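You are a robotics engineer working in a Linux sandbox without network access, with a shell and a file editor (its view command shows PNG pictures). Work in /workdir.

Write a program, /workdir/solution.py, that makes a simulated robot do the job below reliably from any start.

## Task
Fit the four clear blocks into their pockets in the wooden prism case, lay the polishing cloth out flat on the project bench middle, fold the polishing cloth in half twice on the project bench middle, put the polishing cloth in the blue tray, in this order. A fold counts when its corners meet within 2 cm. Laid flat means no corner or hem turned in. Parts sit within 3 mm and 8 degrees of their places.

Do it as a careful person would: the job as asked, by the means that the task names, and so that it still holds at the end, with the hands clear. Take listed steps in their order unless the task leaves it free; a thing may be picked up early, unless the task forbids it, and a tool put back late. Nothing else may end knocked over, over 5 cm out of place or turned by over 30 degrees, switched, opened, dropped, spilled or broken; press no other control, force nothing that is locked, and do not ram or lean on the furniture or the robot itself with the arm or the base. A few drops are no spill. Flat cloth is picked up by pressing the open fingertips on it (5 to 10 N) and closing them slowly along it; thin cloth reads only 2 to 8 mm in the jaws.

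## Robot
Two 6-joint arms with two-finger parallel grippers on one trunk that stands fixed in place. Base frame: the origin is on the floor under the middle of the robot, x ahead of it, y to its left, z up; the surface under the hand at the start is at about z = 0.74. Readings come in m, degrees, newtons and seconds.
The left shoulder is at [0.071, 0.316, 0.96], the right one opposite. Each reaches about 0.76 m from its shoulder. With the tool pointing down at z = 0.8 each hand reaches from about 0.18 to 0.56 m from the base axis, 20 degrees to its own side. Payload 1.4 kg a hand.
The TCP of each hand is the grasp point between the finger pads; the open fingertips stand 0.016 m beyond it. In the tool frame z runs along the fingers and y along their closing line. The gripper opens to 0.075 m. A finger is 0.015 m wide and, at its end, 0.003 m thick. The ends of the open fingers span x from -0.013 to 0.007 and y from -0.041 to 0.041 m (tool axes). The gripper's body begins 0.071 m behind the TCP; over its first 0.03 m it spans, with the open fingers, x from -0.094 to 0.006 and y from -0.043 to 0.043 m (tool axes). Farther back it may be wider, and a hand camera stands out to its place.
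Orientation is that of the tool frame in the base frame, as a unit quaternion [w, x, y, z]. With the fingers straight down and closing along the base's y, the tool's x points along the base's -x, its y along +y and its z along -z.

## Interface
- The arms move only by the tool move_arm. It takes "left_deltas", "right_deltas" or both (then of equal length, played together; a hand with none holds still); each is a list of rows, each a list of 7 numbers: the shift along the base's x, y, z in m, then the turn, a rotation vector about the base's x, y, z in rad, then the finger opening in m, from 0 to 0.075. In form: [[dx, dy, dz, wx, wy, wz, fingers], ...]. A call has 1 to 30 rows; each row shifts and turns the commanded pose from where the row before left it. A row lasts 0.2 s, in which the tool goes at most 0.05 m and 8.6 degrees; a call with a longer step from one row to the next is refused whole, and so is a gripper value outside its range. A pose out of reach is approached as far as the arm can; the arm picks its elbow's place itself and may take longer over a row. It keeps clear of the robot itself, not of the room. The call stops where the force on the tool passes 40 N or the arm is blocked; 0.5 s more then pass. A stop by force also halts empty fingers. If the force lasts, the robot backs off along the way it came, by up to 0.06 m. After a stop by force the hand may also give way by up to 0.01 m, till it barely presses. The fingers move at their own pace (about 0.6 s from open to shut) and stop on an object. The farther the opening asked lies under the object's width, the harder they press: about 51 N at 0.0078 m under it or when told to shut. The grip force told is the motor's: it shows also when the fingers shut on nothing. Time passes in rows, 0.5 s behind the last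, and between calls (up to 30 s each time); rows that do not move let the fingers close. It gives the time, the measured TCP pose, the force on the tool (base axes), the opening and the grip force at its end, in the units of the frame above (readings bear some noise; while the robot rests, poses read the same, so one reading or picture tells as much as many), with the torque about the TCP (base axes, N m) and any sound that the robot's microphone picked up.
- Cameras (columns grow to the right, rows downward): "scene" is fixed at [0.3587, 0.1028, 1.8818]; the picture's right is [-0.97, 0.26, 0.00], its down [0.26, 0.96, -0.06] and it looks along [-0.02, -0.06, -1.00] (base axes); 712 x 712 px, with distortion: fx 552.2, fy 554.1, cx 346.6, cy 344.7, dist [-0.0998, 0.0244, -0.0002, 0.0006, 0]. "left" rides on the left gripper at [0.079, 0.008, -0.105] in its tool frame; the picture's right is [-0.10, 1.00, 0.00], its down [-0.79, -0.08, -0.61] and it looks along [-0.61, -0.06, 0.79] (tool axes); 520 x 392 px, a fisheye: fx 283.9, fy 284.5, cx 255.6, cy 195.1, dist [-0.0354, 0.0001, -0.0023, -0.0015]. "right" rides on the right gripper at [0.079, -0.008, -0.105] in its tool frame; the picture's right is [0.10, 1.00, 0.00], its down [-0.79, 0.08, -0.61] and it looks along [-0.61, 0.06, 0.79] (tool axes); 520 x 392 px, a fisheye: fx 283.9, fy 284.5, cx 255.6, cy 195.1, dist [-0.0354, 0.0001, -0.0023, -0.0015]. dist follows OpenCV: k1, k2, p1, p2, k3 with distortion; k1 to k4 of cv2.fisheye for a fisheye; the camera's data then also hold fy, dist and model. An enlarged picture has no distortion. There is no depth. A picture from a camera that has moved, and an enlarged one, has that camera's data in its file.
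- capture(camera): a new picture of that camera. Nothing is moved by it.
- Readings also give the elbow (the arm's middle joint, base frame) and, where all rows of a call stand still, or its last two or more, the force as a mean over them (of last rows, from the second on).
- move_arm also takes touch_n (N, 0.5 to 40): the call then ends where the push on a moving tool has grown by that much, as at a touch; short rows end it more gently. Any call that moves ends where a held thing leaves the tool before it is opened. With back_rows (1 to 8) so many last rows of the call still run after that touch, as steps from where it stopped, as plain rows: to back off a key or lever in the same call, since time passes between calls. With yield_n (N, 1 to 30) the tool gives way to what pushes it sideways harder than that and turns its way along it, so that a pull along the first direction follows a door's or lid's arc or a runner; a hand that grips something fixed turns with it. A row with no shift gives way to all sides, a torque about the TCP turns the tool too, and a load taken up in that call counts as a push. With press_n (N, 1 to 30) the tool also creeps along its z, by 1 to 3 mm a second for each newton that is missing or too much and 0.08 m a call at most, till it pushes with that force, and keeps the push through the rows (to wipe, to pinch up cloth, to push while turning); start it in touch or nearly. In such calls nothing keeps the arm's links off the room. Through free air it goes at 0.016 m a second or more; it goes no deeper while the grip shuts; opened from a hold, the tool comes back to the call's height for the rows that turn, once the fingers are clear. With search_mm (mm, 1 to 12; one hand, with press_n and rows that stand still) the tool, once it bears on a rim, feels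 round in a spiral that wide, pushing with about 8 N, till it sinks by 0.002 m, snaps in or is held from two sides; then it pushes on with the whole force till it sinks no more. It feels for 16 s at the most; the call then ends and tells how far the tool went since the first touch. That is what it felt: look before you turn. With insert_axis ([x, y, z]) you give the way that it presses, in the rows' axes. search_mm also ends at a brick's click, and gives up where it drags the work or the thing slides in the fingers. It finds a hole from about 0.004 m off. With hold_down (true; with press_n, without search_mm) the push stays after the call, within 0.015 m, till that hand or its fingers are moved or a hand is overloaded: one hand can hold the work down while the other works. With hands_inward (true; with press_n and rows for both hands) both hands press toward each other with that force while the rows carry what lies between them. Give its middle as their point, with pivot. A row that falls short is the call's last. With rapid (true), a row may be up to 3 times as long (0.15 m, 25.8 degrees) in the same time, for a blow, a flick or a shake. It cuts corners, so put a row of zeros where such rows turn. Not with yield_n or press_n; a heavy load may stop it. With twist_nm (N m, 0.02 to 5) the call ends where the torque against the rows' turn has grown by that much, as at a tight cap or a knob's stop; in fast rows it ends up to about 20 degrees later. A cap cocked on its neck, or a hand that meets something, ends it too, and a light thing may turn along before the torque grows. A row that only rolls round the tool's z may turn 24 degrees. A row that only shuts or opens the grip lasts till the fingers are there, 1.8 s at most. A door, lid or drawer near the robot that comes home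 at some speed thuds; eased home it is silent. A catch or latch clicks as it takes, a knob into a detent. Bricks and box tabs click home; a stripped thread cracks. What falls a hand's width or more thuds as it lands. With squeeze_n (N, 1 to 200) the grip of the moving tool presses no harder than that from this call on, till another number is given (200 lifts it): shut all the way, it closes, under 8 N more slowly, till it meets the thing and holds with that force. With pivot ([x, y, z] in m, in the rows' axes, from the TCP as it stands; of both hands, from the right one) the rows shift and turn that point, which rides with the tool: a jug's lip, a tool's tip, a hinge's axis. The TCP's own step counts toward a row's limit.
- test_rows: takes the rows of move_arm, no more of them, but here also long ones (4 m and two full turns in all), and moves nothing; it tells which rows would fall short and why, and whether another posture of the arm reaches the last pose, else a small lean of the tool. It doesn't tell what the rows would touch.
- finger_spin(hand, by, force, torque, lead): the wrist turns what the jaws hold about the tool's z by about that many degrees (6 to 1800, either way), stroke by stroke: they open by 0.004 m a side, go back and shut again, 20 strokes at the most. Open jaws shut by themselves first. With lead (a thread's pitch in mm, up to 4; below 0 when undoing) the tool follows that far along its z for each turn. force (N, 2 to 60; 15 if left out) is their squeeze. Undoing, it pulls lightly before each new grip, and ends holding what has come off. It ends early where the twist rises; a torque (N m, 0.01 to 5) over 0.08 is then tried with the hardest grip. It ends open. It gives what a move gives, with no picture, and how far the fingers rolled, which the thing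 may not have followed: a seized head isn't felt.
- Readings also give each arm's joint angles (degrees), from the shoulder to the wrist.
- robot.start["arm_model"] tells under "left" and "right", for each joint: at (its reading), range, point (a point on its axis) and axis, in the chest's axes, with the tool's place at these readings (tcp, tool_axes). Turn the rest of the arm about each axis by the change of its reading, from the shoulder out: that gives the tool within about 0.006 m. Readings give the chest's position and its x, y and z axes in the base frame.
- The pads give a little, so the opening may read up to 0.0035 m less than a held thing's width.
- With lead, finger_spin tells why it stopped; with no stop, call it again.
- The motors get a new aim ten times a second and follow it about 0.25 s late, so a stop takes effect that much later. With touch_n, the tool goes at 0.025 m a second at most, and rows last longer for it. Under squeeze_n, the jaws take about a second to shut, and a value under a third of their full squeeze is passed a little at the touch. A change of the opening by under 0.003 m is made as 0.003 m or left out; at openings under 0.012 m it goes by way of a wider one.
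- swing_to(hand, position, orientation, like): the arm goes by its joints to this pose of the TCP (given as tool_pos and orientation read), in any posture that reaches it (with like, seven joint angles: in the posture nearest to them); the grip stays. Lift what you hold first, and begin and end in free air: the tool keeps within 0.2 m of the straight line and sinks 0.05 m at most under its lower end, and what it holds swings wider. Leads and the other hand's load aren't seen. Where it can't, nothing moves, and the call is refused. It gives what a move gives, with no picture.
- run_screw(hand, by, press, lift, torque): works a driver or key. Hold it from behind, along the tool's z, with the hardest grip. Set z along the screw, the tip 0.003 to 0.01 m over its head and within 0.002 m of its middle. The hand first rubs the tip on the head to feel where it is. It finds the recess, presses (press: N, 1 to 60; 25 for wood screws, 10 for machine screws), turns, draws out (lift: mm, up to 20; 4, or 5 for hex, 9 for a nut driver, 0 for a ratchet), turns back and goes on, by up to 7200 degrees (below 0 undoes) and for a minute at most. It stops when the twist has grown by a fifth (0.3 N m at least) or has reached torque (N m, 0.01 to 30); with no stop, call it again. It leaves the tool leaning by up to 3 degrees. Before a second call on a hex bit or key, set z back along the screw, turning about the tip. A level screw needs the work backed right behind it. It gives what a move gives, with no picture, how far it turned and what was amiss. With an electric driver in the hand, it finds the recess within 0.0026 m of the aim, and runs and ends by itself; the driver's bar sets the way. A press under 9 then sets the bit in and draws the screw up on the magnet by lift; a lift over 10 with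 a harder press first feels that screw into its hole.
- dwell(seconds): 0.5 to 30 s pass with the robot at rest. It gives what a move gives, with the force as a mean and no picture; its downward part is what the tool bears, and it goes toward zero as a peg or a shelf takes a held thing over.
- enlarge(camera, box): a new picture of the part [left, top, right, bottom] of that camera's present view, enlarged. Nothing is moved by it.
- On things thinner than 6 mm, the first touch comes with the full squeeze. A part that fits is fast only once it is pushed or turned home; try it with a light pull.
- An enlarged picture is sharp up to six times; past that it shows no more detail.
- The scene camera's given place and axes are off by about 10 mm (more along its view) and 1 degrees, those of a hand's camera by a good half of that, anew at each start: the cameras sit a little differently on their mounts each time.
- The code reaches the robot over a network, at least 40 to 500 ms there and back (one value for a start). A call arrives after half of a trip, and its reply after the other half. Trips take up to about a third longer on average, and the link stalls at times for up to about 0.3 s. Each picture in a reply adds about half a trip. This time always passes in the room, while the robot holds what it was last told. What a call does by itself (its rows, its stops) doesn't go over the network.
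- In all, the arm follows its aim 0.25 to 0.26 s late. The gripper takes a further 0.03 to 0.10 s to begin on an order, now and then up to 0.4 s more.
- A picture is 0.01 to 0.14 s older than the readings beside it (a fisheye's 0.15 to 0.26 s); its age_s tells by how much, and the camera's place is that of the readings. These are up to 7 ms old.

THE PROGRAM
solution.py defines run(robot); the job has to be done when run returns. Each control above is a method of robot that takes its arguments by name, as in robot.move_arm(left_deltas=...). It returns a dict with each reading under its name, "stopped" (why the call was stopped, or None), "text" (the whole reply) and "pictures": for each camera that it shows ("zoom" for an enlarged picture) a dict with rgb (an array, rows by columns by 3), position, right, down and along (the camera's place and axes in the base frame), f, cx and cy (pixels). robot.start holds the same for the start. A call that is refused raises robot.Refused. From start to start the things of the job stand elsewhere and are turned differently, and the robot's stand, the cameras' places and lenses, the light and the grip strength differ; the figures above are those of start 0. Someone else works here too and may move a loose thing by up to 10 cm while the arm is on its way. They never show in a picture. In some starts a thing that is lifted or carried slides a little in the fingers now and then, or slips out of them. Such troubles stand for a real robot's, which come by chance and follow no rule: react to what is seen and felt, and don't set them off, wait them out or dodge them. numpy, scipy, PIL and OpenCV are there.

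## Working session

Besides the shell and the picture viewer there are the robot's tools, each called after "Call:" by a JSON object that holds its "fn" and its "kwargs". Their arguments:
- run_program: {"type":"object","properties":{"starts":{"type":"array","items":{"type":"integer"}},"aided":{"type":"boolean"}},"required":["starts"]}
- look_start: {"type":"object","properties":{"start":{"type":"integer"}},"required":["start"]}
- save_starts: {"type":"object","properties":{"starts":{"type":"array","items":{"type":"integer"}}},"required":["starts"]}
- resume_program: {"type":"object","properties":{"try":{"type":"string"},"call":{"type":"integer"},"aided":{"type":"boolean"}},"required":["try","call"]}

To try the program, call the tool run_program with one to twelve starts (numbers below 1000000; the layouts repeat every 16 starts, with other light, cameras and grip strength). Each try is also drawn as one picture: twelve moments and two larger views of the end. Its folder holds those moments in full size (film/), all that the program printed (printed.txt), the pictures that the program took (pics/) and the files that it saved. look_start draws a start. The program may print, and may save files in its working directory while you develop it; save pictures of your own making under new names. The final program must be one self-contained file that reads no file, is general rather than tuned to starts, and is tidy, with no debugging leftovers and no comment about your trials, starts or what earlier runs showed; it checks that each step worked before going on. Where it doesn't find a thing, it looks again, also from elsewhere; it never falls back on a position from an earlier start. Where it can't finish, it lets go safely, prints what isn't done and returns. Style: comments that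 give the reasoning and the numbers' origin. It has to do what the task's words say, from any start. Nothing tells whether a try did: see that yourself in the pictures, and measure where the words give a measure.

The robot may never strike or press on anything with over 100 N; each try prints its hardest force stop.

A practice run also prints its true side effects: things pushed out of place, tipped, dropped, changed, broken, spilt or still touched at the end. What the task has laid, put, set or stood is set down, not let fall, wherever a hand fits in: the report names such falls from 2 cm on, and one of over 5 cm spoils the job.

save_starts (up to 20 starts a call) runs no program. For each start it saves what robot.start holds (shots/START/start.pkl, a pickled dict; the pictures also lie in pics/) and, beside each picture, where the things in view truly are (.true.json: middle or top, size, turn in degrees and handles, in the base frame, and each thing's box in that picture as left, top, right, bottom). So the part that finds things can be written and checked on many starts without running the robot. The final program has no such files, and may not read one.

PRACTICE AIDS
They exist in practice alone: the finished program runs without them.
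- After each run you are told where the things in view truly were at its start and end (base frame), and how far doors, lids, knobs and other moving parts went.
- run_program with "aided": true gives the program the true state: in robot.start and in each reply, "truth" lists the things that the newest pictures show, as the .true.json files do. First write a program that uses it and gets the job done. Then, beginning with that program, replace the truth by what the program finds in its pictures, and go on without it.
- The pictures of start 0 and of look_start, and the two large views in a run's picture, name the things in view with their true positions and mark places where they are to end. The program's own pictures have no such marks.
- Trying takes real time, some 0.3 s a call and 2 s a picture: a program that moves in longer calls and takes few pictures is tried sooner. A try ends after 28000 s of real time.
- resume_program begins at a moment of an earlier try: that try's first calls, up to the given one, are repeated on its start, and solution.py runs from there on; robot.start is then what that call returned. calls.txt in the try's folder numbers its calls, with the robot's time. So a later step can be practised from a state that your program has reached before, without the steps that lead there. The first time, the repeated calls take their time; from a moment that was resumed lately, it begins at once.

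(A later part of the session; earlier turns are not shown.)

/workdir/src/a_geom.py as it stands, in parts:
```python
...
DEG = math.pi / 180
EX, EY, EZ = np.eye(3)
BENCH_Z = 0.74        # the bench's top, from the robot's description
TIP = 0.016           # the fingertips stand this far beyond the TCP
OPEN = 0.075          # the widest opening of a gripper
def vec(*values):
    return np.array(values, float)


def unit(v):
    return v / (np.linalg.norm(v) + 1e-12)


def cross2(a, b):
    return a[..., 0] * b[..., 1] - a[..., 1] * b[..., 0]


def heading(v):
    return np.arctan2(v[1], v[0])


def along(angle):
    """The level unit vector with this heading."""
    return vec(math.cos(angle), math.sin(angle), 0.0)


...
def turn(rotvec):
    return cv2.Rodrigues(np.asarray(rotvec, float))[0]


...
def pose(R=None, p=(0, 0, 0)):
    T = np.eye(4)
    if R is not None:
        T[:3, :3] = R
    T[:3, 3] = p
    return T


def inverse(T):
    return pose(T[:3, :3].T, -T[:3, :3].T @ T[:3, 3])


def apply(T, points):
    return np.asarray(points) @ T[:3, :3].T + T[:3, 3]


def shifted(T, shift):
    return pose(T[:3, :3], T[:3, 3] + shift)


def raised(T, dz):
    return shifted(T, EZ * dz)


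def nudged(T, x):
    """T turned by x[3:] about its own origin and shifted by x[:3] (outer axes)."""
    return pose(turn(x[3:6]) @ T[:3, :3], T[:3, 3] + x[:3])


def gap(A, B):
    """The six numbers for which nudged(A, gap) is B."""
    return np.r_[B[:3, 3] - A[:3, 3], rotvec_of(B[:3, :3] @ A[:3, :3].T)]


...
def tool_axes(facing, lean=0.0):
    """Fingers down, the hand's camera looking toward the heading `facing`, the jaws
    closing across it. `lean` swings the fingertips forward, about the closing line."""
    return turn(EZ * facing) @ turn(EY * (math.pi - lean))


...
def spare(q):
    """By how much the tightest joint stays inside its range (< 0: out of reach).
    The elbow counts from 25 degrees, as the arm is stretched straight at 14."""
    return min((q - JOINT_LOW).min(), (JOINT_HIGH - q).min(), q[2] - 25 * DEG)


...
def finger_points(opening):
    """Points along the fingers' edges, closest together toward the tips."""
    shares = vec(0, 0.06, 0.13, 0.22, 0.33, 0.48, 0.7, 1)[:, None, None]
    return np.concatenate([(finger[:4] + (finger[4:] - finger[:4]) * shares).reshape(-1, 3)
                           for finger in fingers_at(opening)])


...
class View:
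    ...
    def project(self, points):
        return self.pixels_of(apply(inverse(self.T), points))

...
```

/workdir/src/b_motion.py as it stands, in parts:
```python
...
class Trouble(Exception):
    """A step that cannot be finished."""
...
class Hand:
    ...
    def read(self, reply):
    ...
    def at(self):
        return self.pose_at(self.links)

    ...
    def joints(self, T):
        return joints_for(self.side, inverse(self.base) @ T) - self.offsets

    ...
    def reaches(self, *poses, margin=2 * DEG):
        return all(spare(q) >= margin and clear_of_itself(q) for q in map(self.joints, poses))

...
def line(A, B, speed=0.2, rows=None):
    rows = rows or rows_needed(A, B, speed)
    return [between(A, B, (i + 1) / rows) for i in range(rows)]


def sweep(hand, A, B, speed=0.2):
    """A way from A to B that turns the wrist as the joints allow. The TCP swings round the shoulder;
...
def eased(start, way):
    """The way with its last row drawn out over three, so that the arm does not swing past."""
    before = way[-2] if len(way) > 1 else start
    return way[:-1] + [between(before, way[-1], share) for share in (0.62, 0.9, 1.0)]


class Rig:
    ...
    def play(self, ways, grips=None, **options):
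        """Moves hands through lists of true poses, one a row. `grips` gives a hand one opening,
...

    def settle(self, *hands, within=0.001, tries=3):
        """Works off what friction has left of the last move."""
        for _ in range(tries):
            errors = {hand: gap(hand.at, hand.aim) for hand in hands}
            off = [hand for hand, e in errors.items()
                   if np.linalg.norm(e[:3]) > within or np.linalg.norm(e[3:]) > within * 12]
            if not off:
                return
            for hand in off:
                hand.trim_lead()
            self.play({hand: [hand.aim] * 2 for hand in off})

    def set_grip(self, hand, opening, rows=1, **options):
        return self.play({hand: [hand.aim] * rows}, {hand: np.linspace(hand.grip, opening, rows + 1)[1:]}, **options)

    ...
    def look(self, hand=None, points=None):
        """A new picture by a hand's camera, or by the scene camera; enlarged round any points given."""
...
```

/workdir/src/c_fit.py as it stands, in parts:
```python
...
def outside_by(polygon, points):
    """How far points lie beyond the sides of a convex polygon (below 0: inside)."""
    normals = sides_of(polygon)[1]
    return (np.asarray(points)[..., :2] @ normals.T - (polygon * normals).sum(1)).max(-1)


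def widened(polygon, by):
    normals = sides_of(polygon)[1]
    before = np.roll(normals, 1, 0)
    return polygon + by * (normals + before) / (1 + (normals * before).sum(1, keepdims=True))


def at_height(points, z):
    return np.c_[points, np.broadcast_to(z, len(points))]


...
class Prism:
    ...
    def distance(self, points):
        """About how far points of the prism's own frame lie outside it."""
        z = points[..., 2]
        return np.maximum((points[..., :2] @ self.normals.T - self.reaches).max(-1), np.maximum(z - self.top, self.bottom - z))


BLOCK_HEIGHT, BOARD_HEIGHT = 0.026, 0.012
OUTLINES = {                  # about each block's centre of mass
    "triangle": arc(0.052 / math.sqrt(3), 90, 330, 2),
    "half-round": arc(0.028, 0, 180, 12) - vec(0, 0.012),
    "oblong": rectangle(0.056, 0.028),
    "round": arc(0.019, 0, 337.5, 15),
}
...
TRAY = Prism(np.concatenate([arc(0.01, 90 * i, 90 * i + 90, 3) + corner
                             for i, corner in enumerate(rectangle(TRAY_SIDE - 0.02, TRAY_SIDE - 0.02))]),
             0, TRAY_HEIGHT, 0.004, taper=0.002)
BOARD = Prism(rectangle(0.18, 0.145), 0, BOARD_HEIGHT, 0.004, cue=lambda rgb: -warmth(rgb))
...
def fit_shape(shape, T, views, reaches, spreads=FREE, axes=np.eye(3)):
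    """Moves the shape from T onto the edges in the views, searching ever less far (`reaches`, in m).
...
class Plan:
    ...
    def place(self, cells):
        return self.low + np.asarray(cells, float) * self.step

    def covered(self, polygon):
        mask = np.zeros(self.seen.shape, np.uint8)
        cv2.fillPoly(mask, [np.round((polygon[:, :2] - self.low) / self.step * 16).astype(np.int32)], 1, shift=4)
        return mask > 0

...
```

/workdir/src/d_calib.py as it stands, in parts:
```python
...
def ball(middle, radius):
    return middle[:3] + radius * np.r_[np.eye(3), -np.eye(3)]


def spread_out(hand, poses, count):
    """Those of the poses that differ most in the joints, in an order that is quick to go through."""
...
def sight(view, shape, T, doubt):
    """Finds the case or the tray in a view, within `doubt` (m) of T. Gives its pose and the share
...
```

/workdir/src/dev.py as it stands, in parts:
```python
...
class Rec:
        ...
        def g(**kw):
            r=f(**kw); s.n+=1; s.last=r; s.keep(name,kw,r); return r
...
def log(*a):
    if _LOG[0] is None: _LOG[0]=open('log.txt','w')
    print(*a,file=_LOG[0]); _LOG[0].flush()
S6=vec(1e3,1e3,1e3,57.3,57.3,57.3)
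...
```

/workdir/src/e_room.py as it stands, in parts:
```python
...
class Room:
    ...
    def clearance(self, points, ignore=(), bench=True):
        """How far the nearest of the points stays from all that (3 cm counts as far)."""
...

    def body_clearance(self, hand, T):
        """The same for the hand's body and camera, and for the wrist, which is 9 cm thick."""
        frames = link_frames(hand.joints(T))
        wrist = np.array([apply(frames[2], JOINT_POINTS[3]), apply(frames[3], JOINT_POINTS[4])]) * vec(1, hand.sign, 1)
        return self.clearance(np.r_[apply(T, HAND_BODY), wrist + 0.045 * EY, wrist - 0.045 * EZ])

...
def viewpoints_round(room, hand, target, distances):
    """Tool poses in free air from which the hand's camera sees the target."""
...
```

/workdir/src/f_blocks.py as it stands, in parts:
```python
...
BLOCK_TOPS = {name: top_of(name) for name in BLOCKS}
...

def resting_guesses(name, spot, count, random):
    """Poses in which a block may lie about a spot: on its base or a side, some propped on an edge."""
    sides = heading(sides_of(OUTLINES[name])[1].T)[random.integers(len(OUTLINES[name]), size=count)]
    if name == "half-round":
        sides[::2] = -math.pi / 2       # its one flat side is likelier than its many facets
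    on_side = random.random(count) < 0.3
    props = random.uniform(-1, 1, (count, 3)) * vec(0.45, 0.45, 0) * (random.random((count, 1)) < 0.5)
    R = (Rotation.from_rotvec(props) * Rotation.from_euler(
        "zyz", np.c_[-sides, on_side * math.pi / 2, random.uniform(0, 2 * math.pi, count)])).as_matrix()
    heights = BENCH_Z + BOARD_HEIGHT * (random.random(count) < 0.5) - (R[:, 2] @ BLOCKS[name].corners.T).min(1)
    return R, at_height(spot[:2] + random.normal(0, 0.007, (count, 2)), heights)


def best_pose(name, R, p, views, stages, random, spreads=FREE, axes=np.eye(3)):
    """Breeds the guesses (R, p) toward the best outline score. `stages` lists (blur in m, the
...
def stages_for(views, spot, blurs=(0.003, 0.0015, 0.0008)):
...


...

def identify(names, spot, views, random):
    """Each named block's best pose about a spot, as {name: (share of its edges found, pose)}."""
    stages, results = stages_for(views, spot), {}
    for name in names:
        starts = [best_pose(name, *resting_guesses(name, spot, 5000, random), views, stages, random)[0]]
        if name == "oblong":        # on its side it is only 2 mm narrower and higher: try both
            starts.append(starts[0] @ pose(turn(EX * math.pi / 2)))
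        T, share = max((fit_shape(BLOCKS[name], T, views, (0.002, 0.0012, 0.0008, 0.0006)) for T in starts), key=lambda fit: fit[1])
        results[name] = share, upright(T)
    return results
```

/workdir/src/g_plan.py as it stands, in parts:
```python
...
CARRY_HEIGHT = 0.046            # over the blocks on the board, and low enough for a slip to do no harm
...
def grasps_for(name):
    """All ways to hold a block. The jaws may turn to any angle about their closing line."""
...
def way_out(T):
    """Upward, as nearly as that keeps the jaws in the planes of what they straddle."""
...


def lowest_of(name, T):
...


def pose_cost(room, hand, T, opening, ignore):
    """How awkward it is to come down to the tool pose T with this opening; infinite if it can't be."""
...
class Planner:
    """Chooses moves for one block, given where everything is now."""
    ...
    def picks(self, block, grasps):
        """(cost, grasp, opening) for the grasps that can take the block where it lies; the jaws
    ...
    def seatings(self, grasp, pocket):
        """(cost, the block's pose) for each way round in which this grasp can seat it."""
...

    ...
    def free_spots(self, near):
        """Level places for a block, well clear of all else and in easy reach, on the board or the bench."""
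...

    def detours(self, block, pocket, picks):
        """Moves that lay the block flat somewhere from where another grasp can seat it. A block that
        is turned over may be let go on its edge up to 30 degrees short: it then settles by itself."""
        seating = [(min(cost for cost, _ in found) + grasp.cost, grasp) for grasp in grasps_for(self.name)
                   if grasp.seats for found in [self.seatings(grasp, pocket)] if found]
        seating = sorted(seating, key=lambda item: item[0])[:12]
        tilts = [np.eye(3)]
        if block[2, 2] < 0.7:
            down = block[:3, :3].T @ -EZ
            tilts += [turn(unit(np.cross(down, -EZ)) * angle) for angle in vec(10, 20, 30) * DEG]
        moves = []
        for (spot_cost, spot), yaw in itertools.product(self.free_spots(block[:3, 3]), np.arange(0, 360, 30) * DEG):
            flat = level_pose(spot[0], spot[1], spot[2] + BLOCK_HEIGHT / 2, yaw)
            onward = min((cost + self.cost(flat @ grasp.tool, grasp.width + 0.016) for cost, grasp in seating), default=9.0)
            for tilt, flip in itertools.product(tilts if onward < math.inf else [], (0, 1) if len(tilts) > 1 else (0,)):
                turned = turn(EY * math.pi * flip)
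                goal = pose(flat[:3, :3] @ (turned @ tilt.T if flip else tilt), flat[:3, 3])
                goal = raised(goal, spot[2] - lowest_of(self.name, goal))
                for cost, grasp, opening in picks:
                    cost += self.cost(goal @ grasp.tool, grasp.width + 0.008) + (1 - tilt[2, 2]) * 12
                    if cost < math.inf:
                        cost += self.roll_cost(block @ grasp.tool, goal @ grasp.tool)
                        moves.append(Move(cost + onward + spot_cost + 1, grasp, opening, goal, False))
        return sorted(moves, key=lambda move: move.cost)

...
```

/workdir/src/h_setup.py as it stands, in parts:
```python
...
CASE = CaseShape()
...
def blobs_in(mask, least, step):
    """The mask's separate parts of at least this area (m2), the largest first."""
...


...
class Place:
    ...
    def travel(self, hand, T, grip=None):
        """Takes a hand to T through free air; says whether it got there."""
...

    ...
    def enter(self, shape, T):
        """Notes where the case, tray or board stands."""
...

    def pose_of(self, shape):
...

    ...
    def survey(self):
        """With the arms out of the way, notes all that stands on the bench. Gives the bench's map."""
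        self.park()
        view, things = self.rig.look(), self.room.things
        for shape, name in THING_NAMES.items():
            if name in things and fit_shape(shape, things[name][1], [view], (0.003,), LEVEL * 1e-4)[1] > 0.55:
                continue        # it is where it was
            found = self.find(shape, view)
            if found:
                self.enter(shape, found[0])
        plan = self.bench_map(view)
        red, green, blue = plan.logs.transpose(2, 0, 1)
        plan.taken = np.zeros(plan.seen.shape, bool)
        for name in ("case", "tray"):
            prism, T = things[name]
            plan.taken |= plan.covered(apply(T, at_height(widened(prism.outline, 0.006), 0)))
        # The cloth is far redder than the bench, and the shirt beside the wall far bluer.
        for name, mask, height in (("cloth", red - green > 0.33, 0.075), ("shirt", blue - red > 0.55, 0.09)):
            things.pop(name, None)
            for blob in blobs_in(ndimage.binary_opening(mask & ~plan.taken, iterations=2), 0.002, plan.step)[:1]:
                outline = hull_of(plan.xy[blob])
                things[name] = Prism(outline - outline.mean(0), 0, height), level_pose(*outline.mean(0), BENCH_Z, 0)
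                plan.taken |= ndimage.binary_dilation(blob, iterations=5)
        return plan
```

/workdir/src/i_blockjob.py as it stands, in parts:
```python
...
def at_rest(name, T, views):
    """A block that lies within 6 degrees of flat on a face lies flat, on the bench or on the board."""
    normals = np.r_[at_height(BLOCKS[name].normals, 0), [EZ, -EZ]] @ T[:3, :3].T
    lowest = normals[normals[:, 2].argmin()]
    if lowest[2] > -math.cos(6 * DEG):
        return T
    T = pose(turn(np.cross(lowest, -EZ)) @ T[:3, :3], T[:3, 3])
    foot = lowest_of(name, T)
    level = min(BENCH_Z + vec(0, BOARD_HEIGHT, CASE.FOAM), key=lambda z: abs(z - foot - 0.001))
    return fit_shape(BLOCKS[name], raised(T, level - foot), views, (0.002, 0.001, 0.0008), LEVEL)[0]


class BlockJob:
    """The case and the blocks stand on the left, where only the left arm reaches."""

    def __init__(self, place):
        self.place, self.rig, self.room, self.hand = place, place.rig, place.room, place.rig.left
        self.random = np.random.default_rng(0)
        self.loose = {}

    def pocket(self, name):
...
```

```bash
cd /workdir && python3 - <<'EOF'
p='src/f_blocks.py'; s=open(p).read()
s=s.replace("def resting_guesses(name, spot, count, random):","def resting_guesses(name, spot, levels, count, random):")
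s=s.replace("heights = BENCH_Z + BOARD_HEIGHT * (random.random(count) < 0.5) - (R[:, 2]","heights = BENCH_Z + random.choice(levels, count) - (R[:, 2]")
s=s.replace("def identify(names, spot, views, random):","def identify(names, spot, levels, views, random):")
s=s.replace("resting_guesses(name, spot, 5000, random)","resting_guesses(name, spot, levels, 5000, random)")
s=s.replace('''as {name: (share of its edges found, pose)}."""''','''as {name: (share of its edges found, pose)}.
    `levels` are the heights over the bench of what it may rest on."""''')
open(p,'w').write(s)
p='src/h_setup.py'; s=open(p).read()
s=s.replace('''        plan.taken = np.zeros(plan.seen.shape, bool)
        for name in ("case", "tray"):
            prism, T = things[name]
            plan.taken |= plan.covered(apply(T, at_height(widened(prism.outline, 0.006), 0)))
''','''        plan.taken = plan.covered(apply(self.pose_of(TRAY), at_height(widened(TRAY.outline, 0.006), 0)))
        case = plan.covered(apply(self.pose_of(CASE), at_height(widened(CASE.box.outline, 0.006), 0)))
''')
s=s.replace("mask & ~plan.taken, iterations=2), 0.002","mask & ~plan.taken & ~case, iterations=2), 0.002")
s=s.replace("plan.taken |= ndimage.binary_dilation(blob, iterations=5)","plan.taken |= ndimage.binary_dilation(plan.covered(outline), iterations=5)")
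open(p,'w').write(s)
p='src/g_plan.py'; s=open(p).read()
a=s.index("    def detours(")
s=s[:a]+'''    def seating_grasps(self, pocket):
        """(cost, grasp) for the grasps that can seat the block, the best first."""
        return sorted(((min(cost for cost, _ in found) + grasp.cost, grasp) for grasp in grasps_for(self.name)
                       if grasp.seats for found in [self.seatings(grasp, pocket)] if found), key=lambda item: item[0])

'''+s[a:]
s=s.replace('''        seating = [(min(cost for cost, _ in found) + grasp.cost, grasp) for grasp in grasps_for(self.name)
                   if grasp.seats for found in [self.seatings(grasp, pocket)] if found]
        seating = sorted(seating, key=lambda item: item[0])[:12]
''','''        seating = self.seating_grasps(pocket)[:12]
''')
s=s.replace("for cost, grasp in seating), default=9.0)","for cost, grasp in seating), default=math.inf)")
s=s.replace('''on_board = "board" in room.things and BOARD.distance(apply(inverse(room.things["board"][1]), vec(x, y, BENCH_Z))) <= 0 \\
                and outside_by(BOARD.outline, apply(inverse(room.things["board"][1]), vec(x, y, 0))) < -0.03''','''on_board = room.within("board", vec(x, y, 0)) > 0.03''')
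open(p,'w').write(s)
p='src/e_room.py'; s=open(p).read()
s=s.replace('''    def body_clearance(''','''    def within(self, name, point):
        """How far a point lies inside a thing's outline, seen from above (below 0: outside)."""
        if name not in self.things:
            return -1.0
        prism, T = self.things[name]
        return -outside_by(prism.outline, apply(inverse(T), point))

    def body_clearance(''')
open(p,'w').write(s)
p='src/b_motion.py'; s=open(p).read()
s=s.replace('''    def settle(self''','''    def home_in(self, hand, *poses, speed=0.06):
        """Moves through poses that lie along one way. While the joints keep their directions they keep
        their errors too, so what is missed at each pose is allowed for at the next. Gives that miss."""
        miss = np.zeros(3)
        for T in poses:
            if self.move(hand, shifted(T, -miss), speed=speed):
                break
            miss = np.clip(gap(hand.aim, hand.at)[:3], -0.004, 0.004)
        return miss

    def settle(self''')
open(p,'w').write(s)

p='src/i_blockjob.py'; s=open(p).read()
a=s.index("class BlockJob:")
s=s[:a].replace("BENCH_Z + vec(0, BOARD_HEIGHT, CASE.FOAM)","BENCH_Z + vec(0, BOARD_HEIGHT)")+'''# The headings, in each block's frame, in which it has a corner or a round side to go first.
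LEADS = {"triangle": vec(90, 210, 330) * DEG, "half-round": vec(90, 60, 120, 225, 315) * DEG,
         "oblong": vec(45, 135, 225, 315) * DEG, "round": np.arange(0, 360, 45) * DEG}
DEPTH = CASE.FOAM - CASE.FLOOR


class BlockJob:
    """The case and the blocks stand on the left, where only the left arm reaches."""

    def __init__(self, place):
        self.place, self.rig, self.room, self.hand = place, place.rig, place.room, place.rig.left
        self.random = np.random.default_rng(0)
        self.loose = {}
        self.case_home = place.pose_of(CASE)[:3, 3]

    # What lies where

    def pocket(self, name):
        """The pose of a block that is seated."""
        return self.place.pose_of(CASE) @ pose(None, (*CASE.POCKETS[name], CASE.FLOOR + BLOCK_HEIGHT / 2))

    def note(self, name, T):
        """Notes where a loose block lies; T is None if that isn't known."""
        CASE.filled.discard(name)
        self.loose.pop(name, None)
        self.room.things.pop(name, None)
        if T is not None:
            self.loose[name], self.room.things[name] = T, (BLOCKS[name], T)

    def note_seated(self, *names):
        """Notes these blocks as seated, and all seated ones as lying where the case is now."""
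        CASE.filled.update(names)
        for name in CASE.filled:
            self.loose.pop(name, None)
            self.room.things[name] = BLOCKS[name], self.pocket(name)

    def spots(self, plan):
        """Where loose blocks seem to lie: small patches that are greener than the bench, and not dark."""
        red, green, _ = plan.logs.transpose(2, 0, 1)
        x, y = plan.xy.transpose(2, 0, 1)
        mask = ((green - red > 0.055) & (green > -0.6) & plan.seen & ~plan.taken
                & (x > self.room.front + 0.002) & (x < self.room.front + 0.53) & (y < self.room.left - 0.015))
        for name in CASE.filled:
            mask &= ~plan.covered(apply(self.pocket(name), at_height(widened(OUTLINES[name], 0.005), 0)))
        spots = []
        for blob in blobs_in(ndimage.binary_opening(mask, iterations=3), 0.00035, plan.step):
            points = plan.xy[blob].astype(np.float32)
            count = int(len(points) * plan.step ** 2 / 0.0029) + 1       # blocks that touch show as one patch
            if count <= 3:
                spots += list(cv2.kmeans(points, count, None, (cv2.TERM_CRITERIA_MAX_ITER, 20, 0), 3, cv2.KMEANS_PP_CENTERS)[2])
        spots = [(np.linalg.norm(spot - self.hand.shoulder[:2]), vec(*spot, plan.z)) for spot in spots]
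        return [spot for reach, spot in sorted(spots, key=lambda item: item[0]) if reach < 0.72]

    def close_views(self, spot, radius, distance):
        """Enlarged views of a spot from two sides."""
        poses = (viewpoints_round(self.room, self.hand, spot, (distance,))
                 or viewpoints_round(self.room, self.hand, spot, (distance + 0.08, distance + 0.16)))
        views = []
        for T in spread_out(self.hand, poses, 2) if poses else []:
            self.place.travel(self.hand, T, OPEN)
            views.append(self.rig.look(self.hand, ball(spot, radius)))
        return views

    def take_stock(self):
        """Finds the loose blocks. Those that still lie where they were need no second look."""
        spots = self.spots(self.place.survey())
        self.note_seated()
        for name, T in list(self.loose.items()):
            others = [spot for spot in spots if np.linalg.norm((spot - T[:3, 3])[:2]) > 0.015]
            if len(others) == len(spots):
                self.note(name, None)
            spots = others
        missing = [name for name in BLOCKS if name not in self.loose and name not in CASE.filled]
        spots = spots[:len(missing) + 1] if missing else []
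        log('stock', missing, spots)
        from_above = [self.rig.look(None, ball(spot, 0.09)) for spot in spots]
        seen = []
        for spot, view in zip(spots, from_above):
            views = [view] + self.close_views(spot, 0.05, 0.24)
            levels = (CASE.FLOOR, CASE.FOAM) if self.room.within("case", spot) > 0 else (0, BOARD_HEIGHT)
            seen.append((views, identify(missing, spot, levels, views, self.random)))
            log(' spot', spot, {n: round(float(s), 2) for n, (s, _) in seen[-1][1].items()})
        shares = np.array([[found[name][0] for name in missing] for _, found in seen]).reshape(len(seen), len(missing))
        for i, j in zip(*linear_sum_assignment(shares, maximize=True)):
            name, (views, found) = missing[j], seen[i]
            T = found[name][1]
            if shares[i, j] > 0.42:
                self.note(name, T if self.room.within("case", T[:3, 3]) > 0 else at_rest(name, T, views))

    def inspect(self, names):
        """Looks from two sides whether these blocks are seated: their tops must be where they belong
        against the case in the same pictures. Gives the names of those that aren't."""
        views = self.close_views(self.place.pose_of(CASE)[:3, 3] + 0.02 * EZ, 0.125, 0.26)
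        self.note_seated(*names)
        for i, view in enumerate(views):
            T, share = sight(view, CASE, self.place.pose_of(CASE), 0.11)
            log('  inspect case', round(share, 2), gap(self.place.pose_of(CASE), T) * S6)
            if i == 0 and share > 0.5:
                self.place.enter(CASE, T)
            view.T = self.place.pose_of(CASE) @ inverse(T) @ view.T
        amiss = []
        for name in names:
            seated = self.pocket(name)
            T, share = fit_shape(BLOCK_TOPS[name], seated, views, (0.004, 0.002, 0.0012, 0.0008), vec(0.001, 0.001, 0.003, 0.05, 0.05, 0.05))
            log('  inspect', name, round(share, 2), gap(seated, T) * S6)
            if share < 0.55 or abs(T[2, 3] - seated[2, 3]) > 0.003 or T[2, 2] < math.cos(7 * DEG):
                amiss.append(name)
                self.note(name, None)
        self.note_seated()
        return amiss

    def refit(self, name, T, view, spreads, strays, axes=np.eye(3)):
        """A block's pose near T in one view, and the share of its edges that were found. The fit keeps
        to `spreads`; where that fails, the block is first sought in the directions `strays`."""
        fit = fit_shape(BLOCKS[name], T, [view], (0.004, 0.003, 0.002, 0.0012, 0.0008), spreads, axes)
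        if fit[1] > 0.65:
            return fit
        stages = stages_for([view], T[:3, 3])
        rough = best_pose(name, T[None, :3, :3], T[None, :3, 3], [view], stages, self.random, strays, axes)[0]
        return max(fit, fit_shape(BLOCKS[name], rough, [view], (0.002, 0.0012, 0.0008), spreads, axes), key=lambda fit: fit[1])

    # Taking and carrying

    def highest_over(self, T):
        """The pose up to 6 cm above T from which the hand can travel, as far as it is in reach."""
        poses = [raised(T, dz) for dz in np.arange(0, 0.061, 0.01)]
        return ([T] + list(itertools.takewhile(self.hand.reaches, poses)))[-1]

    def let_go(self, opening):
        rig, hand = self.rig, self.hand
        rig.set_grip(hand, opening, rows=2)
        clear = shifted(hand.aim, way_out(hand.aim) * 0.04)
        rig.move(hand, clear, self.highest_over(clear), speed=0.1)

    def holds(self, grasp):
        """The pads give, so the opening may read 3.5 mm short of the block."""
        return -0.005 < self.hand.opening - grasp.width < 0.002

    def pick(self, name, move):
        """Takes a block; gives its pose in the tool's frame, or None."""
        rig, hand, block = self.rig, self.hand, self.loose[name]
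        self.note(name, None)
        grasp = block @ move.grasp.tool
        hover = shifted(grasp, way_out(grasp) * 0.04)
        self.place.travel(hand, self.highest_over(hover), move.opening)
        rig.move(hand, hover)
        view = rig.look(hand, ball(block[:3, 3], 0.045))
        seen, share = self.refit(name, block, view, vec(0.003, 0.003, 2e-4, 0.01, 0.01, 0.1), vec(1, 1, 0, 0, 0, 1))
        log(rig.robot.n, 'hover', name, round(share, 2), gap(block, seen) * S6)
        if share < 0.4 or np.linalg.norm(gap(block, seen)[:3]) > 0.008:
            return None         # someone has moved it
        grasp = seen @ move.grasp.tool
        rig.home_in(hand, shifted(grasp, way_out(grasp) * 0.018), grasp)
        log(rig.robot.n, 'down', gap(grasp, hand.at) * S6)
        if np.linalg.norm(gap(grasp, hand.at)[:3]) > 0.006:
            return None
        # The jaws centre the block and turn it square to them; the rest of the error stays.
        miss, y = gap(move.grasp.tool, inverse(seen) @ hand.at), move.grasp.tool[:3, 1]
        held = inverse(nudged(move.grasp.tool, np.r_[miss[:3] - y * (miss[:3] @ y), y * (miss[3:] @ y)]))
        rig.set_grip(hand, move.grasp.width - 0.009, rows=3)
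        log(rig.robot.n, 'gripped', hand.opening, move.grasp.width)
        return held if self.holds(move.grasp) else None

    def carry(self, name, held, goal):
        """Takes a held block up, across and down to its pose `goal`, as low as the things on the way allow."""
        hand, start = self.hand, self.hand.aim
        end = goal @ inverse(held)
        points = np.r_[apply(held, BLOCKS[name].corners), finger_points(hand.opening)]

        def lifted(T, height):
            return raised(T, max(0, height - apply(T, points)[:, 2].min()))

        for height in BENCH_Z + CARRY_HEIGHT + vec(0, 0.012, 0.025, 0.045):
            across = [lifted(T, height) for T in sweep(hand, lifted(start, height), lifted(end, height), 0.13)]
            if all(self.room.clearance(apply(T, points)) > 0.006 and self.room.body_clearance(hand, T) > 0.005 for T in across):
                break
        way = line(start, lifted(start, height), 0.08) + across
        if way[-1][2, 3] > end[2, 3] + 0.001:
            way += line(way[-1], end, 0.08)
        return self.rig.play({hand: eased(start, way)}) is None

    def lay_down(self, name, held, goal):
        """Sets a held block down a little above its goal, so that it isn't pressed into the bench."""
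        return self.carry(name, held, raised(goal, 0.002))

    def set_aside(self, name, held):
        """Lays a held block down on a free spot, the way up that it has in the hand."""
        block = self.hand.aim @ held
        for _, spot in Planner(self.room, self.hand, name).free_spots(block[:3, 3]):
            swing = heading(spot - self.hand.shoulder) - heading(block[:3, 3] - self.hand.shoulder)
            goal = pose(turn(EZ * swing) @ block[:3, :3], spot)
            goal = raised(goal, spot[2] - lowest_of(name, goal))
            if self.hand.reaches(goal @ inverse(held)):
                self.lay_down(name, held, goal)
                return

    # Seating

    def look_at_case(self, name, held):
        """From over the pocket: notes where the case is now, and gives the block's pose in the hand."""
        rig, hand, case = self.rig, self.hand, self.place.pose_of(CASE)
        view = rig.look(hand, ball((hand.at @ held)[:3, 3], 0.05))
        # One view tells depth poorly, so the block is taken to have slid down rather than away.
        seen, share = self.refit(name, hand.at @ held, view, vec(3e-4, 3e-4, 6e-4, 0.04, 0.04, 0.04), vec(0.6, 0.6, 1, 1, 1, 1))
        log(rig.robot.n, 'in hand', round(share, 2), gap(hand.at @ held, seen) * S6)
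        rig.robot.note('fit', name=name, T=seen, what='held')
        if share > 0.45:
            held = inverse(hand.at) @ seen
        view = rig.look(hand)
        outline = np.round(view.project(apply(hand.at @ held, BLOCKS[name].corners * 1.1))).astype(np.int32)
        cv2.fillConvexPoly(view.blind, cv2.convexHull(outline), 1)
        T, share = fit_shape(CASE, case, [view], (0.008, 0.005, 0.003, 0.002, 0.0012), vec(0.02, 0.02, 0.002, 0.005, 0.005, 0.2))
        log(rig.robot.n, 'case', round(share, 2), gap(case, T) * S6)
        if share < 0.5:
            return held, False
        self.place.enter(CASE, T)
        self.note_seated()
        return held, True

    def slide_in(self, name, held, goal, lead):
        """The pockets leave 1 mm of play and the arm is good to 2. So the block comes down tilted and
        4 mm short, with its corner toward `lead` dipping into the pocket, and slides on until the walls
        have guided it home; the light case gives way a little. Says whether the block sank."""
        rig, hand = self.rig, self.hand

        def tool(forward_by, height, tilt=5 * DEG):
            T = pose(turn(np.cross(EZ, lead) * tilt) @ goal[:3, :3], goal[:3, 3])
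            T = raised(T, BENCH_Z + CASE.FOAM + height - lowest_of(name, T))
            return shifted(T, lead * forward_by + goal[:3, :2] @ (goal[:3, :3].T @ (T[:3, 2] - EZ))[:2] * 0.01) @ inverse(held)

        miss = rig.home_in(hand, tool(-0.004, 0.012), tool(-0.004, 0.002))
        log(rig.robot.n, 'low', gap(tool(-0.004, 0.002), hand.at) * S6)
        steps = [tool(-0.004, -0.007), tool(0.007, -0.01), tool(0.003, -DEPTH - 0.004, 0)]
        rig.move(hand, *(shifted(T, -miss) for T in steps), speed=0.02)
        home = goal @ inverse(held)
        log(rig.robot.n, 'in', gap(home, hand.at) * S6, hand.force, lead)
        if hand.at[2, 3] - home[2, 3] > 0.002:      # it may only be canted: rock it under a light push
            rock = [nudged(raised(hand.aim, -0.006), np.r_[0.004 * along(a), 0.035 * along(a + math.pi / 2) + 0.04 * math.sin(a) * EZ])
                    for a in np.arange(0, 720, 60) * DEG]
            rig.play({hand: rock + [hand.aim] * 2})
            log(rig.robot.n, 'rocked', gap(home, hand.at) * S6, hand.force)
        return hand.at[2, 3] - home[2, 3] < 0.003

    def seat(self, name, move, held):
        """Puts a held block into its pocket; says whether it sank."""
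        rig, hand = self.rig, self.hand
        way_round, tried = inverse(self.pocket(name)) @ move.goal, []
        for _ in range(4):
            over = raised(self.pocket(name) @ way_round, CARRY_HEIGHT - CASE.FLOOR)
            if not self.carry(name, held, over) or not self.holds(move.grasp):
                return False
            held, found = self.look_at_case(name, held)
            goal = self.pocket(name) @ way_round
            drift = self.place.pose_of(CASE)[:3, 3] - self.case_home
            leads = []
            for angle in LEADS[name]:
                lead = goal[:3, :3] @ along(angle)
                tilted = pose(turn(np.cross(EZ, lead) * 5 * DEG) @ goal[:3, :3], goal[:3, 3] + 0.012 * EZ) @ inverse(held)
                slack = spare(hand.joints(tilted))
                if found and slack > 0 and hand.reaches(goal @ inverse(held), margin=0):
                    leads.append((max(0, 1 - slack / (8 * DEG)) + max(0, 1 - self.room.body_clearance(hand, tilted) / 0.01)
                                  + 30 * lead @ drift + tried.count(angle) + 0.4 * (name == "half-round") * (angle != 90 * DEG), angle))
            if not leads:
                break
            tried.append(min(leads)[1])
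            if self.slide_in(name, held, goal, goal[:3, :3] @ along(tried[-1])):
                return self.holds(move.grasp)
        if self.holds(move.grasp):
            self.set_aside(name, held)
        return False

    def draw_case_nearer(self):
        """Where a pocket is at the edge of the arm's reach, draws the case 3 cm toward the shoulder:
        with the shut fingers in an empty pocket, or by a block that is seated."""
        rig, hand, case = self.rig, self.hand, self.place.pose_of(CASE)
        pull = -0.03 * along(heading(case[:3, 3] - hand.shoulder))
        handles = []
        for name in BLOCKS:
            pocket = self.pocket(name)
            # Pulled off its middle, the case also turns.
            turning = 40 * abs(cross2(unit(pull), pocket[:3, 3] - case[:3, 3])) - 20 * unit(pull) @ (pocket[:3, 3] - case[:3, 3])
            if name in CASE.filled:
                planner = Planner(self.room, hand, name)
                handles += [(cost + turning, pocket @ grasp.tool, opening, grasp.width - 0.009, 0.002)
                            for cost, grasp, opening in planner.picks(pocket, [g for g in grasps_for(name) if g.seats])[:1]]
            else:
                for lean in vec(10, 20, 30) * DEG:
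                    R = tool_axes(heading(-pull), lean)
                    T = pose(R, pocket[:3, 3] - 0.009 * EZ - R @ vec(0.0025, 0, TIP))
                    handles.append((pose_cost(self.room, hand, T, 0, ("case",)) + turning, T, 0, 0, 0.012))
        cost, T, opening, grip, slack = min(handles, key=lambda handle: handle[0])
        log('draw case', cost, T[:3, 3])
        if cost < math.inf:
            self.place.travel(hand, self.highest_over(raised(T, 0.04)), opening)
            rig.home_in(hand, raised(T, 0.02), T)
            rig.set_grip(hand, grip, rows=2)
            rig.move(hand, shifted(hand.aim, pull + unit(pull) * slack), speed=0.03)
            rig.move(hand, shifted(hand.aim, -unit(pull) * 0.004))
            self.let_go(opening)
        self.place.survey()
        self.note_seated()

    def hardest_pocket(self):
        """The cost of seating a block in the least handy of the empty pockets."""
        return max(min([cost for cost, _ in Planner(self.room, self.hand, name).seating_grasps(self.pocket(name))], default=math.inf)
                   for name in BLOCKS if name not in CASE.filled)

    def work(self):
        """Goes on until all four blocks are seen to be seated."""
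        drawn = 0
        for _ in range(16):
            if len(CASE.filled) == len(BLOCKS) and not self.inspect(list(BLOCKS)):
                return
            if len(self.loose) + len(CASE.filled) < len(BLOCKS):
                self.take_stock()
            sunk = [name for name, T in self.loose.items() if np.linalg.norm(gap(self.pocket(name), T)[:3]) < 0.004]
            if sunk:
                lying = {name: self.loose[name] for name in sunk}
                for name in self.inspect(sunk):
                    self.note(name, lying[name])
                if len(CASE.filled) == len(BLOCKS):
                    continue
            hardest = self.hardest_pocket()
            log('hardest', hardest)
            if hardest > (4.2, math.inf - 1, 1e9)[min(drawn, 2)] and drawn < 3:
                drawn += 1
                self.draw_case_nearer()
                continue
            options = [(moves[0], name) for name, T in self.loose.items()
                       for moves in [Planner(self.room, self.hand, name).moves(T, self.pocket(name))] if moves]
            log('options', [(name, round(float(m.cost), 1), m.seats) for m, name in options])
            if not options:
                self.loose.clear()      # look at them anew
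                continue
            # A block that lies on the case is in the others' way.
            move, name = min(options, key=lambda option: option[0].cost - 9 * (self.room.within("case", self.loose[option[1]][:3, 3]) > 0))
            held = self.pick(name, move)
            if held is not None and not move.seats:
                self.lay_down(name, held, move.goal)
            elif held is not None and self.seat(name, move, held):
                self.note_seated(name)
            self.let_go(move.opening if held is None else move.grasp.width + 0.007)
        raise Trouble("these blocks aren't in their pockets: " + ", ".join(BLOCKS.keys() - CASE.filled))
'''
s=s.replace("if hardest > (4.2, math.inf - 1, 1e9)[min(drawn, 2)] and drawn < 3:","if hardest > (1e9 if drawn else 4.2) and drawn < 3:")
s=s.replace("return shifted(T, lead * forward_by + goal[:3, :2] @ (goal[:3, :3].T @ (T[:3, 2] - EZ))[:2] * 0.01) @ inverse(held)","return shifted(T, lead * (forward_by + math.sin(tilt) * BLOCK_HEIGHT / 2)) @ inverse(held)")
open(p,'w').write(s)
EOF
./build.sh e6
```

```text
(no output)
```

Call:
{"fn": "run_program", "kwargs": {"starts": [0,2,3,7,9,12], "aided": true}}

```text
start 0: the program ran to its end; ended at 777 s after 341 calls; force stops 0; side effects: none; picture: runs/009_start0/film.png
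truly, at the start (base frame, m): wooden prism case middle [0.608, 0.378, 0.75], turned 172.0 degrees; triangular prism middle [0.346, 0.395, 0.765], turned -70.0 degrees; half-round block middle [0.266, 0.523, 0.754], turned -86.0 degrees; oblong block middle [0.436, 0.367, 0.765], turned -126.0 degrees; round block middle [0.458, 0.475, 0.759], turned -96.0 degrees; polishing cloth middle [0.446, 0.063, 0.764], its own corners [[0.435, 0.18, 0.741], [0.477, 0.101, 0.741], [0.435, -0.082, 0.741], [0.411, 0.116, 0.776]], 17% lying open; cloth tray top [0.451, -0.242, 0.744], turned -96.0 degrees; prism board middle [0.369, 0.438, 0.746], turned -90.0 degrees; blue tray middle [0.451, -0.242, 0.752], turned -96.0 degrees
truly, at the end (base frame, m): wooden prism case middle [0.608, 0.378, 0.75], turned 172.0 degrees; triangular prism middle [0.448, 0.268, 0.753], turned -76.0 degrees; half-round block middle [0.266, 0.523, 0.754], turned -86.0 degrees; oblong block middle [0.436, 0.367, 0.765], turned -126.0 degrees; round block middle [0.571, 0.417, 0.761], turned -128.0 degrees; polishing cloth middle [0.446, 0.063, 0.764], its own corners [[0.435, 0.18, 0.741], [0.477, 0.101, 0.741], [0.435, -0.082, 0.741], [0.411, 0.116, 0.776]], 17% lying open; cloth tray top [0.451, -0.242, 0.744], turned -96.0 degrees; prism board middle [0.369, 0.438, 0.746], turned -90.0 degrees

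start 2: the program ran to its end; ended at 424 s after 169 calls; force stops 0; side effects: none; picture: runs/009_start2/film.png
truly, at the start (base frame, m): wooden prism case middle [0.528, 0.671, 0.75], turned -106.0 degrees; triangular prism middle [0.285, 0.493, 0.765], turned -63.0 degrees; half-round block middle [0.293, 0.572, 0.765], turned 27.0 degrees; oblong block middle [0.346, 0.498, 0.765], turned -91.0 degrees; round block middle [0.369, 0.593, 0.765], turned 111.0 degrees; polishing cloth middle [0.396, 0.213, 0.764], its own corners [[0.385, 0.33, 0.741], [0.427, 0.251, 0.741], [0.385, 0.068, 0.741], [0.361, 0.266, 0.776]], 17% lying open; project bench middle top [0.44, 0.258, 0.74], turned -90.0 degrees; cloth tray top [0.411, -0.144, 0.744], turned -91.0 degrees; prism board middle [0.303, 0.538, 0.746], turned -83.0 degrees; blue tray middle [0.411, -0.144, 0.752], turned -91.0 degrees
truly, at the end (base frame, m): wooden prism case middle [0.526, 0.669, 0.75], turned -104.0 degrees; triangular prism middle [0.573, 0.701, 0.761], turned -104.0 degrees; half-round block middle [0.552, 0.62, 0.761], turned -103.0 degrees; oblong block middle [0.502, 0.719, 0.761], turned -105.0 degrees; round block middle [0.483, 0.637, 0.761], turned 101.0 degrees; polishing cloth middle [0.396, 0.213, 0.764], its own corners [[0.385, 0.33, 0.741], [0.427, 0.251, 0.741], [0.385, 0.068, 0.741], [0.361, 0.266, 0.776]], 17% lying open; project bench middle top [0.44, 0.258, 0.74], turned -90.0 degrees; cloth tray top [0.411, -0.144, 0.744], turned -91.0 degrees; blue tray middle [0.411, -0.144, 0.752], turned -91.0 degrees

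start 3: the program ran to its end; ended at 374 s after 166 calls; force stops 0; side effects: none; picture: runs/009_start3/film.png
truly, at the start (base frame, m): wooden prism case middle [0.478, 0.462, 0.75], turned -102.0 degrees; triangular prism middle [0.244, 0.5, 0.765], turned -72.0 degrees; half-round block middle [0.33, 0.569, 0.765], turned -129.0 degrees; oblong block middle [0.162, 0.577, 0.754], turned -91.0 degrees; round block middle [0.332, 0.5, 0.765], turned -171.0 degrees; polishing cloth middle [0.346, 0.163, 0.764], its own corners [[0.335, 0.28, 0.741], [0.377, 0.201, 0.741], [0.335, 0.018, 0.741], [0.311, 0.216, 0.776]], 17% lying open; project bench middle top [0.39, 0.208, 0.74], turned -90.0 degrees; cloth tray top [0.33, -0.138, 0.744], turned -86.0 degrees; blue tray middle [0.33, -0.138, 0.752], turned -86.0 degrees; prism board middle [0.268, 0.542, 0.746], turned -92.0 degrees
truly, at the end (base frame, m): wooden prism case middle [0.478, 0.461, 0.75], turned -101.0 degrees; triangular prism middle [0.523, 0.494, 0.761], turned -100.0 degrees; half-round block middle [0.508, 0.412, 0.761], turned -100.0 degrees; oblong block middle [0.451, 0.509, 0.761], turned -101.0 degrees; round block middle [0.437, 0.427, 0.761], turned 173.0 degrees; polishing cloth middle [0.346, 0.163, 0.764], its own corners [[0.335, 0.28, 0.741], [0.377, 0.201, 0.741], [0.335, 0.018, 0.741], [0.311, 0.216, 0.776]], 17% lying open; project bench middle top [0.39, 0.208, 0.74], turned -90.0 degrees; cloth tray top [0.33, -0.138, 0.744], turned -86.0 degrees; blue tray middle [0.33, -0.138, 0.752], turned -86.0 degrees

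start 7: the program ran to its end; ended at 433 s after 182 calls; force stops 0; side effects: none; picture: runs/009_start7/film.png
truly, at the start (base frame, m): wooden prism case middle [0.571, 0.495, 0.75], turned 68.0 degrees; triangular prism middle [0.361, 0.336, 0.762], turned 66.0 degrees; half-round block middle [0.35, 0.434, 0.765], turned -88.0 degrees; oblong block middle [0.438, 0.352, 0.765], turned 93.0 degrees; round block middle [0.424, 0.466, 0.765], turned 161.0 degrees; polishing cloth middle [0.445, 0.066, 0.766], its own corners [[0.434, 0.179, 0.744], [0.477, 0.101, 0.741], [0.42, -0.048, 0.766], [0.412, 0.118, 0.773]], 15% lying open; project bench middle top [0.49, 0.108, 0.74], turned -90.0 degrees; cloth tray top [0.425, -0.175, 0.744], turned -83.0 degrees; prism board middle [0.369, 0.438, 0.746], turned -90.0 degrees; blue tray middle [0.425, -0.175, 0.752], turned -83.0 degrees
truly, at the end (base frame, m): wooden prism case middle [0.57, 0.495, 0.75], turned 67.0 degrees; triangular prism middle [0.517, 0.472, 0.761], turned 67.0 degrees; half-round block middle [0.552, 0.55, 0.761], turned 67.0 degrees; oblong block middle [0.587, 0.443, 0.761], turned 67.0 degrees; round block middle [0.617, 0.52, 0.761], turned 158.0 degrees; polishing cloth middle [0.445, 0.066, 0.766], its own corners [[0.434, 0.179, 0.744], [0.477, 0.101, 0.741], [0.42, -0.048, 0.766], [0.412, 0.118, 0.773]], 15% lying open; project bench middle top [0.49, 0.108, 0.74], turned -90.0 degrees; cloth tray top [0.425, -0.175, 0.744], turned -83.0 degrees; blue tray middle [0.425, -0.175, 0.752], turned -83.0 degrees

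start 9: the program ran to its end; ended at 52 s after 28 calls; force stops 0; side effects: none; picture: runs/009_start9/film.png
truly, at the start (base frame, m): wooden prism case middle [0.45, 0.683, 0.75], turned -87.0 degrees; triangular prism middle [0.246, 0.545, 0.765], turned -70.0 degrees; half-round block middle [0.211, 0.679, 0.765], turned -20.0 degrees; oblong block middle [0.307, 0.543, 0.765], turned -98.0 degrees; round block middle [0.287, 0.654, 0.765], turned 90.0 degrees; polishing cloth middle [0.346, 0.213, 0.764], its own corners [[0.335, 0.33, 0.741], [0.377, 0.251, 0.741], [0.335, 0.068, 0.741], [0.311, 0.266, 0.776]], 17% lying open; project bench middle top [0.39, 0.258, 0.74], turned -90.0 degrees; cloth tray top [0.309, -0.127, 0.744], turned -91.0 degrees; prism board middle [0.269, 0.588, 0.746], turned -90.0 degrees; blue tray middle [0.309, -0.127, 0.752], turned -91.0 degrees
truly, at the end (base frame, m): wooden prism case middle [0.45, 0.683, 0.75], turned -87.0 degrees; triangular prism middle [0.246, 0.545, 0.765], turned -70.0 degrees; half-round block middle [0.211, 0.679, 0.765], turned -20.0 degrees; oblong block middle [0.307, 0.543, 0.765], turned -98.0 degrees; round block middle [0.287, 0.654, 0.765], turned 90.0 degrees; polishing cloth middle [0.346, 0.213, 0.764], its own corners [[0.335, 0.33, 0.741], [0.377, 0.251, 0.741], [0.335, 0.068, 0.741], [0.311, 0.266, 0.776]], 17% lying open; project bench middle top [0.39, 0.258, 0.74], turned -90.0 degrees; cloth tray top [0.309, -0.127, 0.744], turned -91.0 degrees; blue tray middle [0.309, -0.127, 0.752], turned -91.0 degrees

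start 12: the program ran to its end; ended at 271 s after 146 calls; force stops 0; side effects: none; picture: runs/009_start12/film.png
truly, at the start (base frame, m): wooden prism case middle [0.515, 0.494, 0.75], turned 67.0 degrees; triangular prism middle [0.356, 0.711, 0.753], turned 7.0 degrees; half-round block middle [0.271, 0.621, 0.765], turned 178.0 degrees; oblong block middle [0.231, 0.68, 0.761], turned 2.0 degrees; round block middle [0.354, 0.633, 0.765], turned -90.0 degrees; polishing cloth middle [0.395, 0.214, 0.766], its own corners [[0.385, 0.33, 0.741], [0.428, 0.251, 0.741], [0.391, 0.075, 0.745], [0.36, 0.265, 0.772]], 16% lying open; project bench middle top [0.44, 0.258, 0.74], turned -90.0 degrees; cloth tray top [0.371, -0.008, 0.744], turned -89.0 degrees; blue tray middle [0.371, -0.008, 0.752], turned -89.0 degrees; prism board middle [0.319, 0.588, 0.746], turned -90.0 degrees
truly, at the end (base frame, m): wooden prism case middle [0.514, 0.494, 0.75], turned 68.0 degrees; triangular prism middle [0.477, 0.472, 0.761], turned -53.0 degrees; half-round block middle [0.494, 0.547, 0.761], turned 69.0 degrees; oblong block middle [0.532, 0.441, 0.761], turned 68.0 degrees; round block middle [0.561, 0.519, 0.761], turned -112.0 degrees; polishing cloth middle [0.395, 0.214, 0.766], its own corners [[0.385, 0.33, 0.741], [0.428, 0.251, 0.741], [0.391, 0.075, 0.745], [0.36, 0.265, 0.772]], 16% lying open; project bench middle top [0.44, 0.258, 0.74], turned -90.0 degrees; cloth tray top [0.371, -0.008, 0.744], turned -89.0 degrees; blue tray middle [0.371, -0.008, 0.752], turned -89.0 degrees
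```

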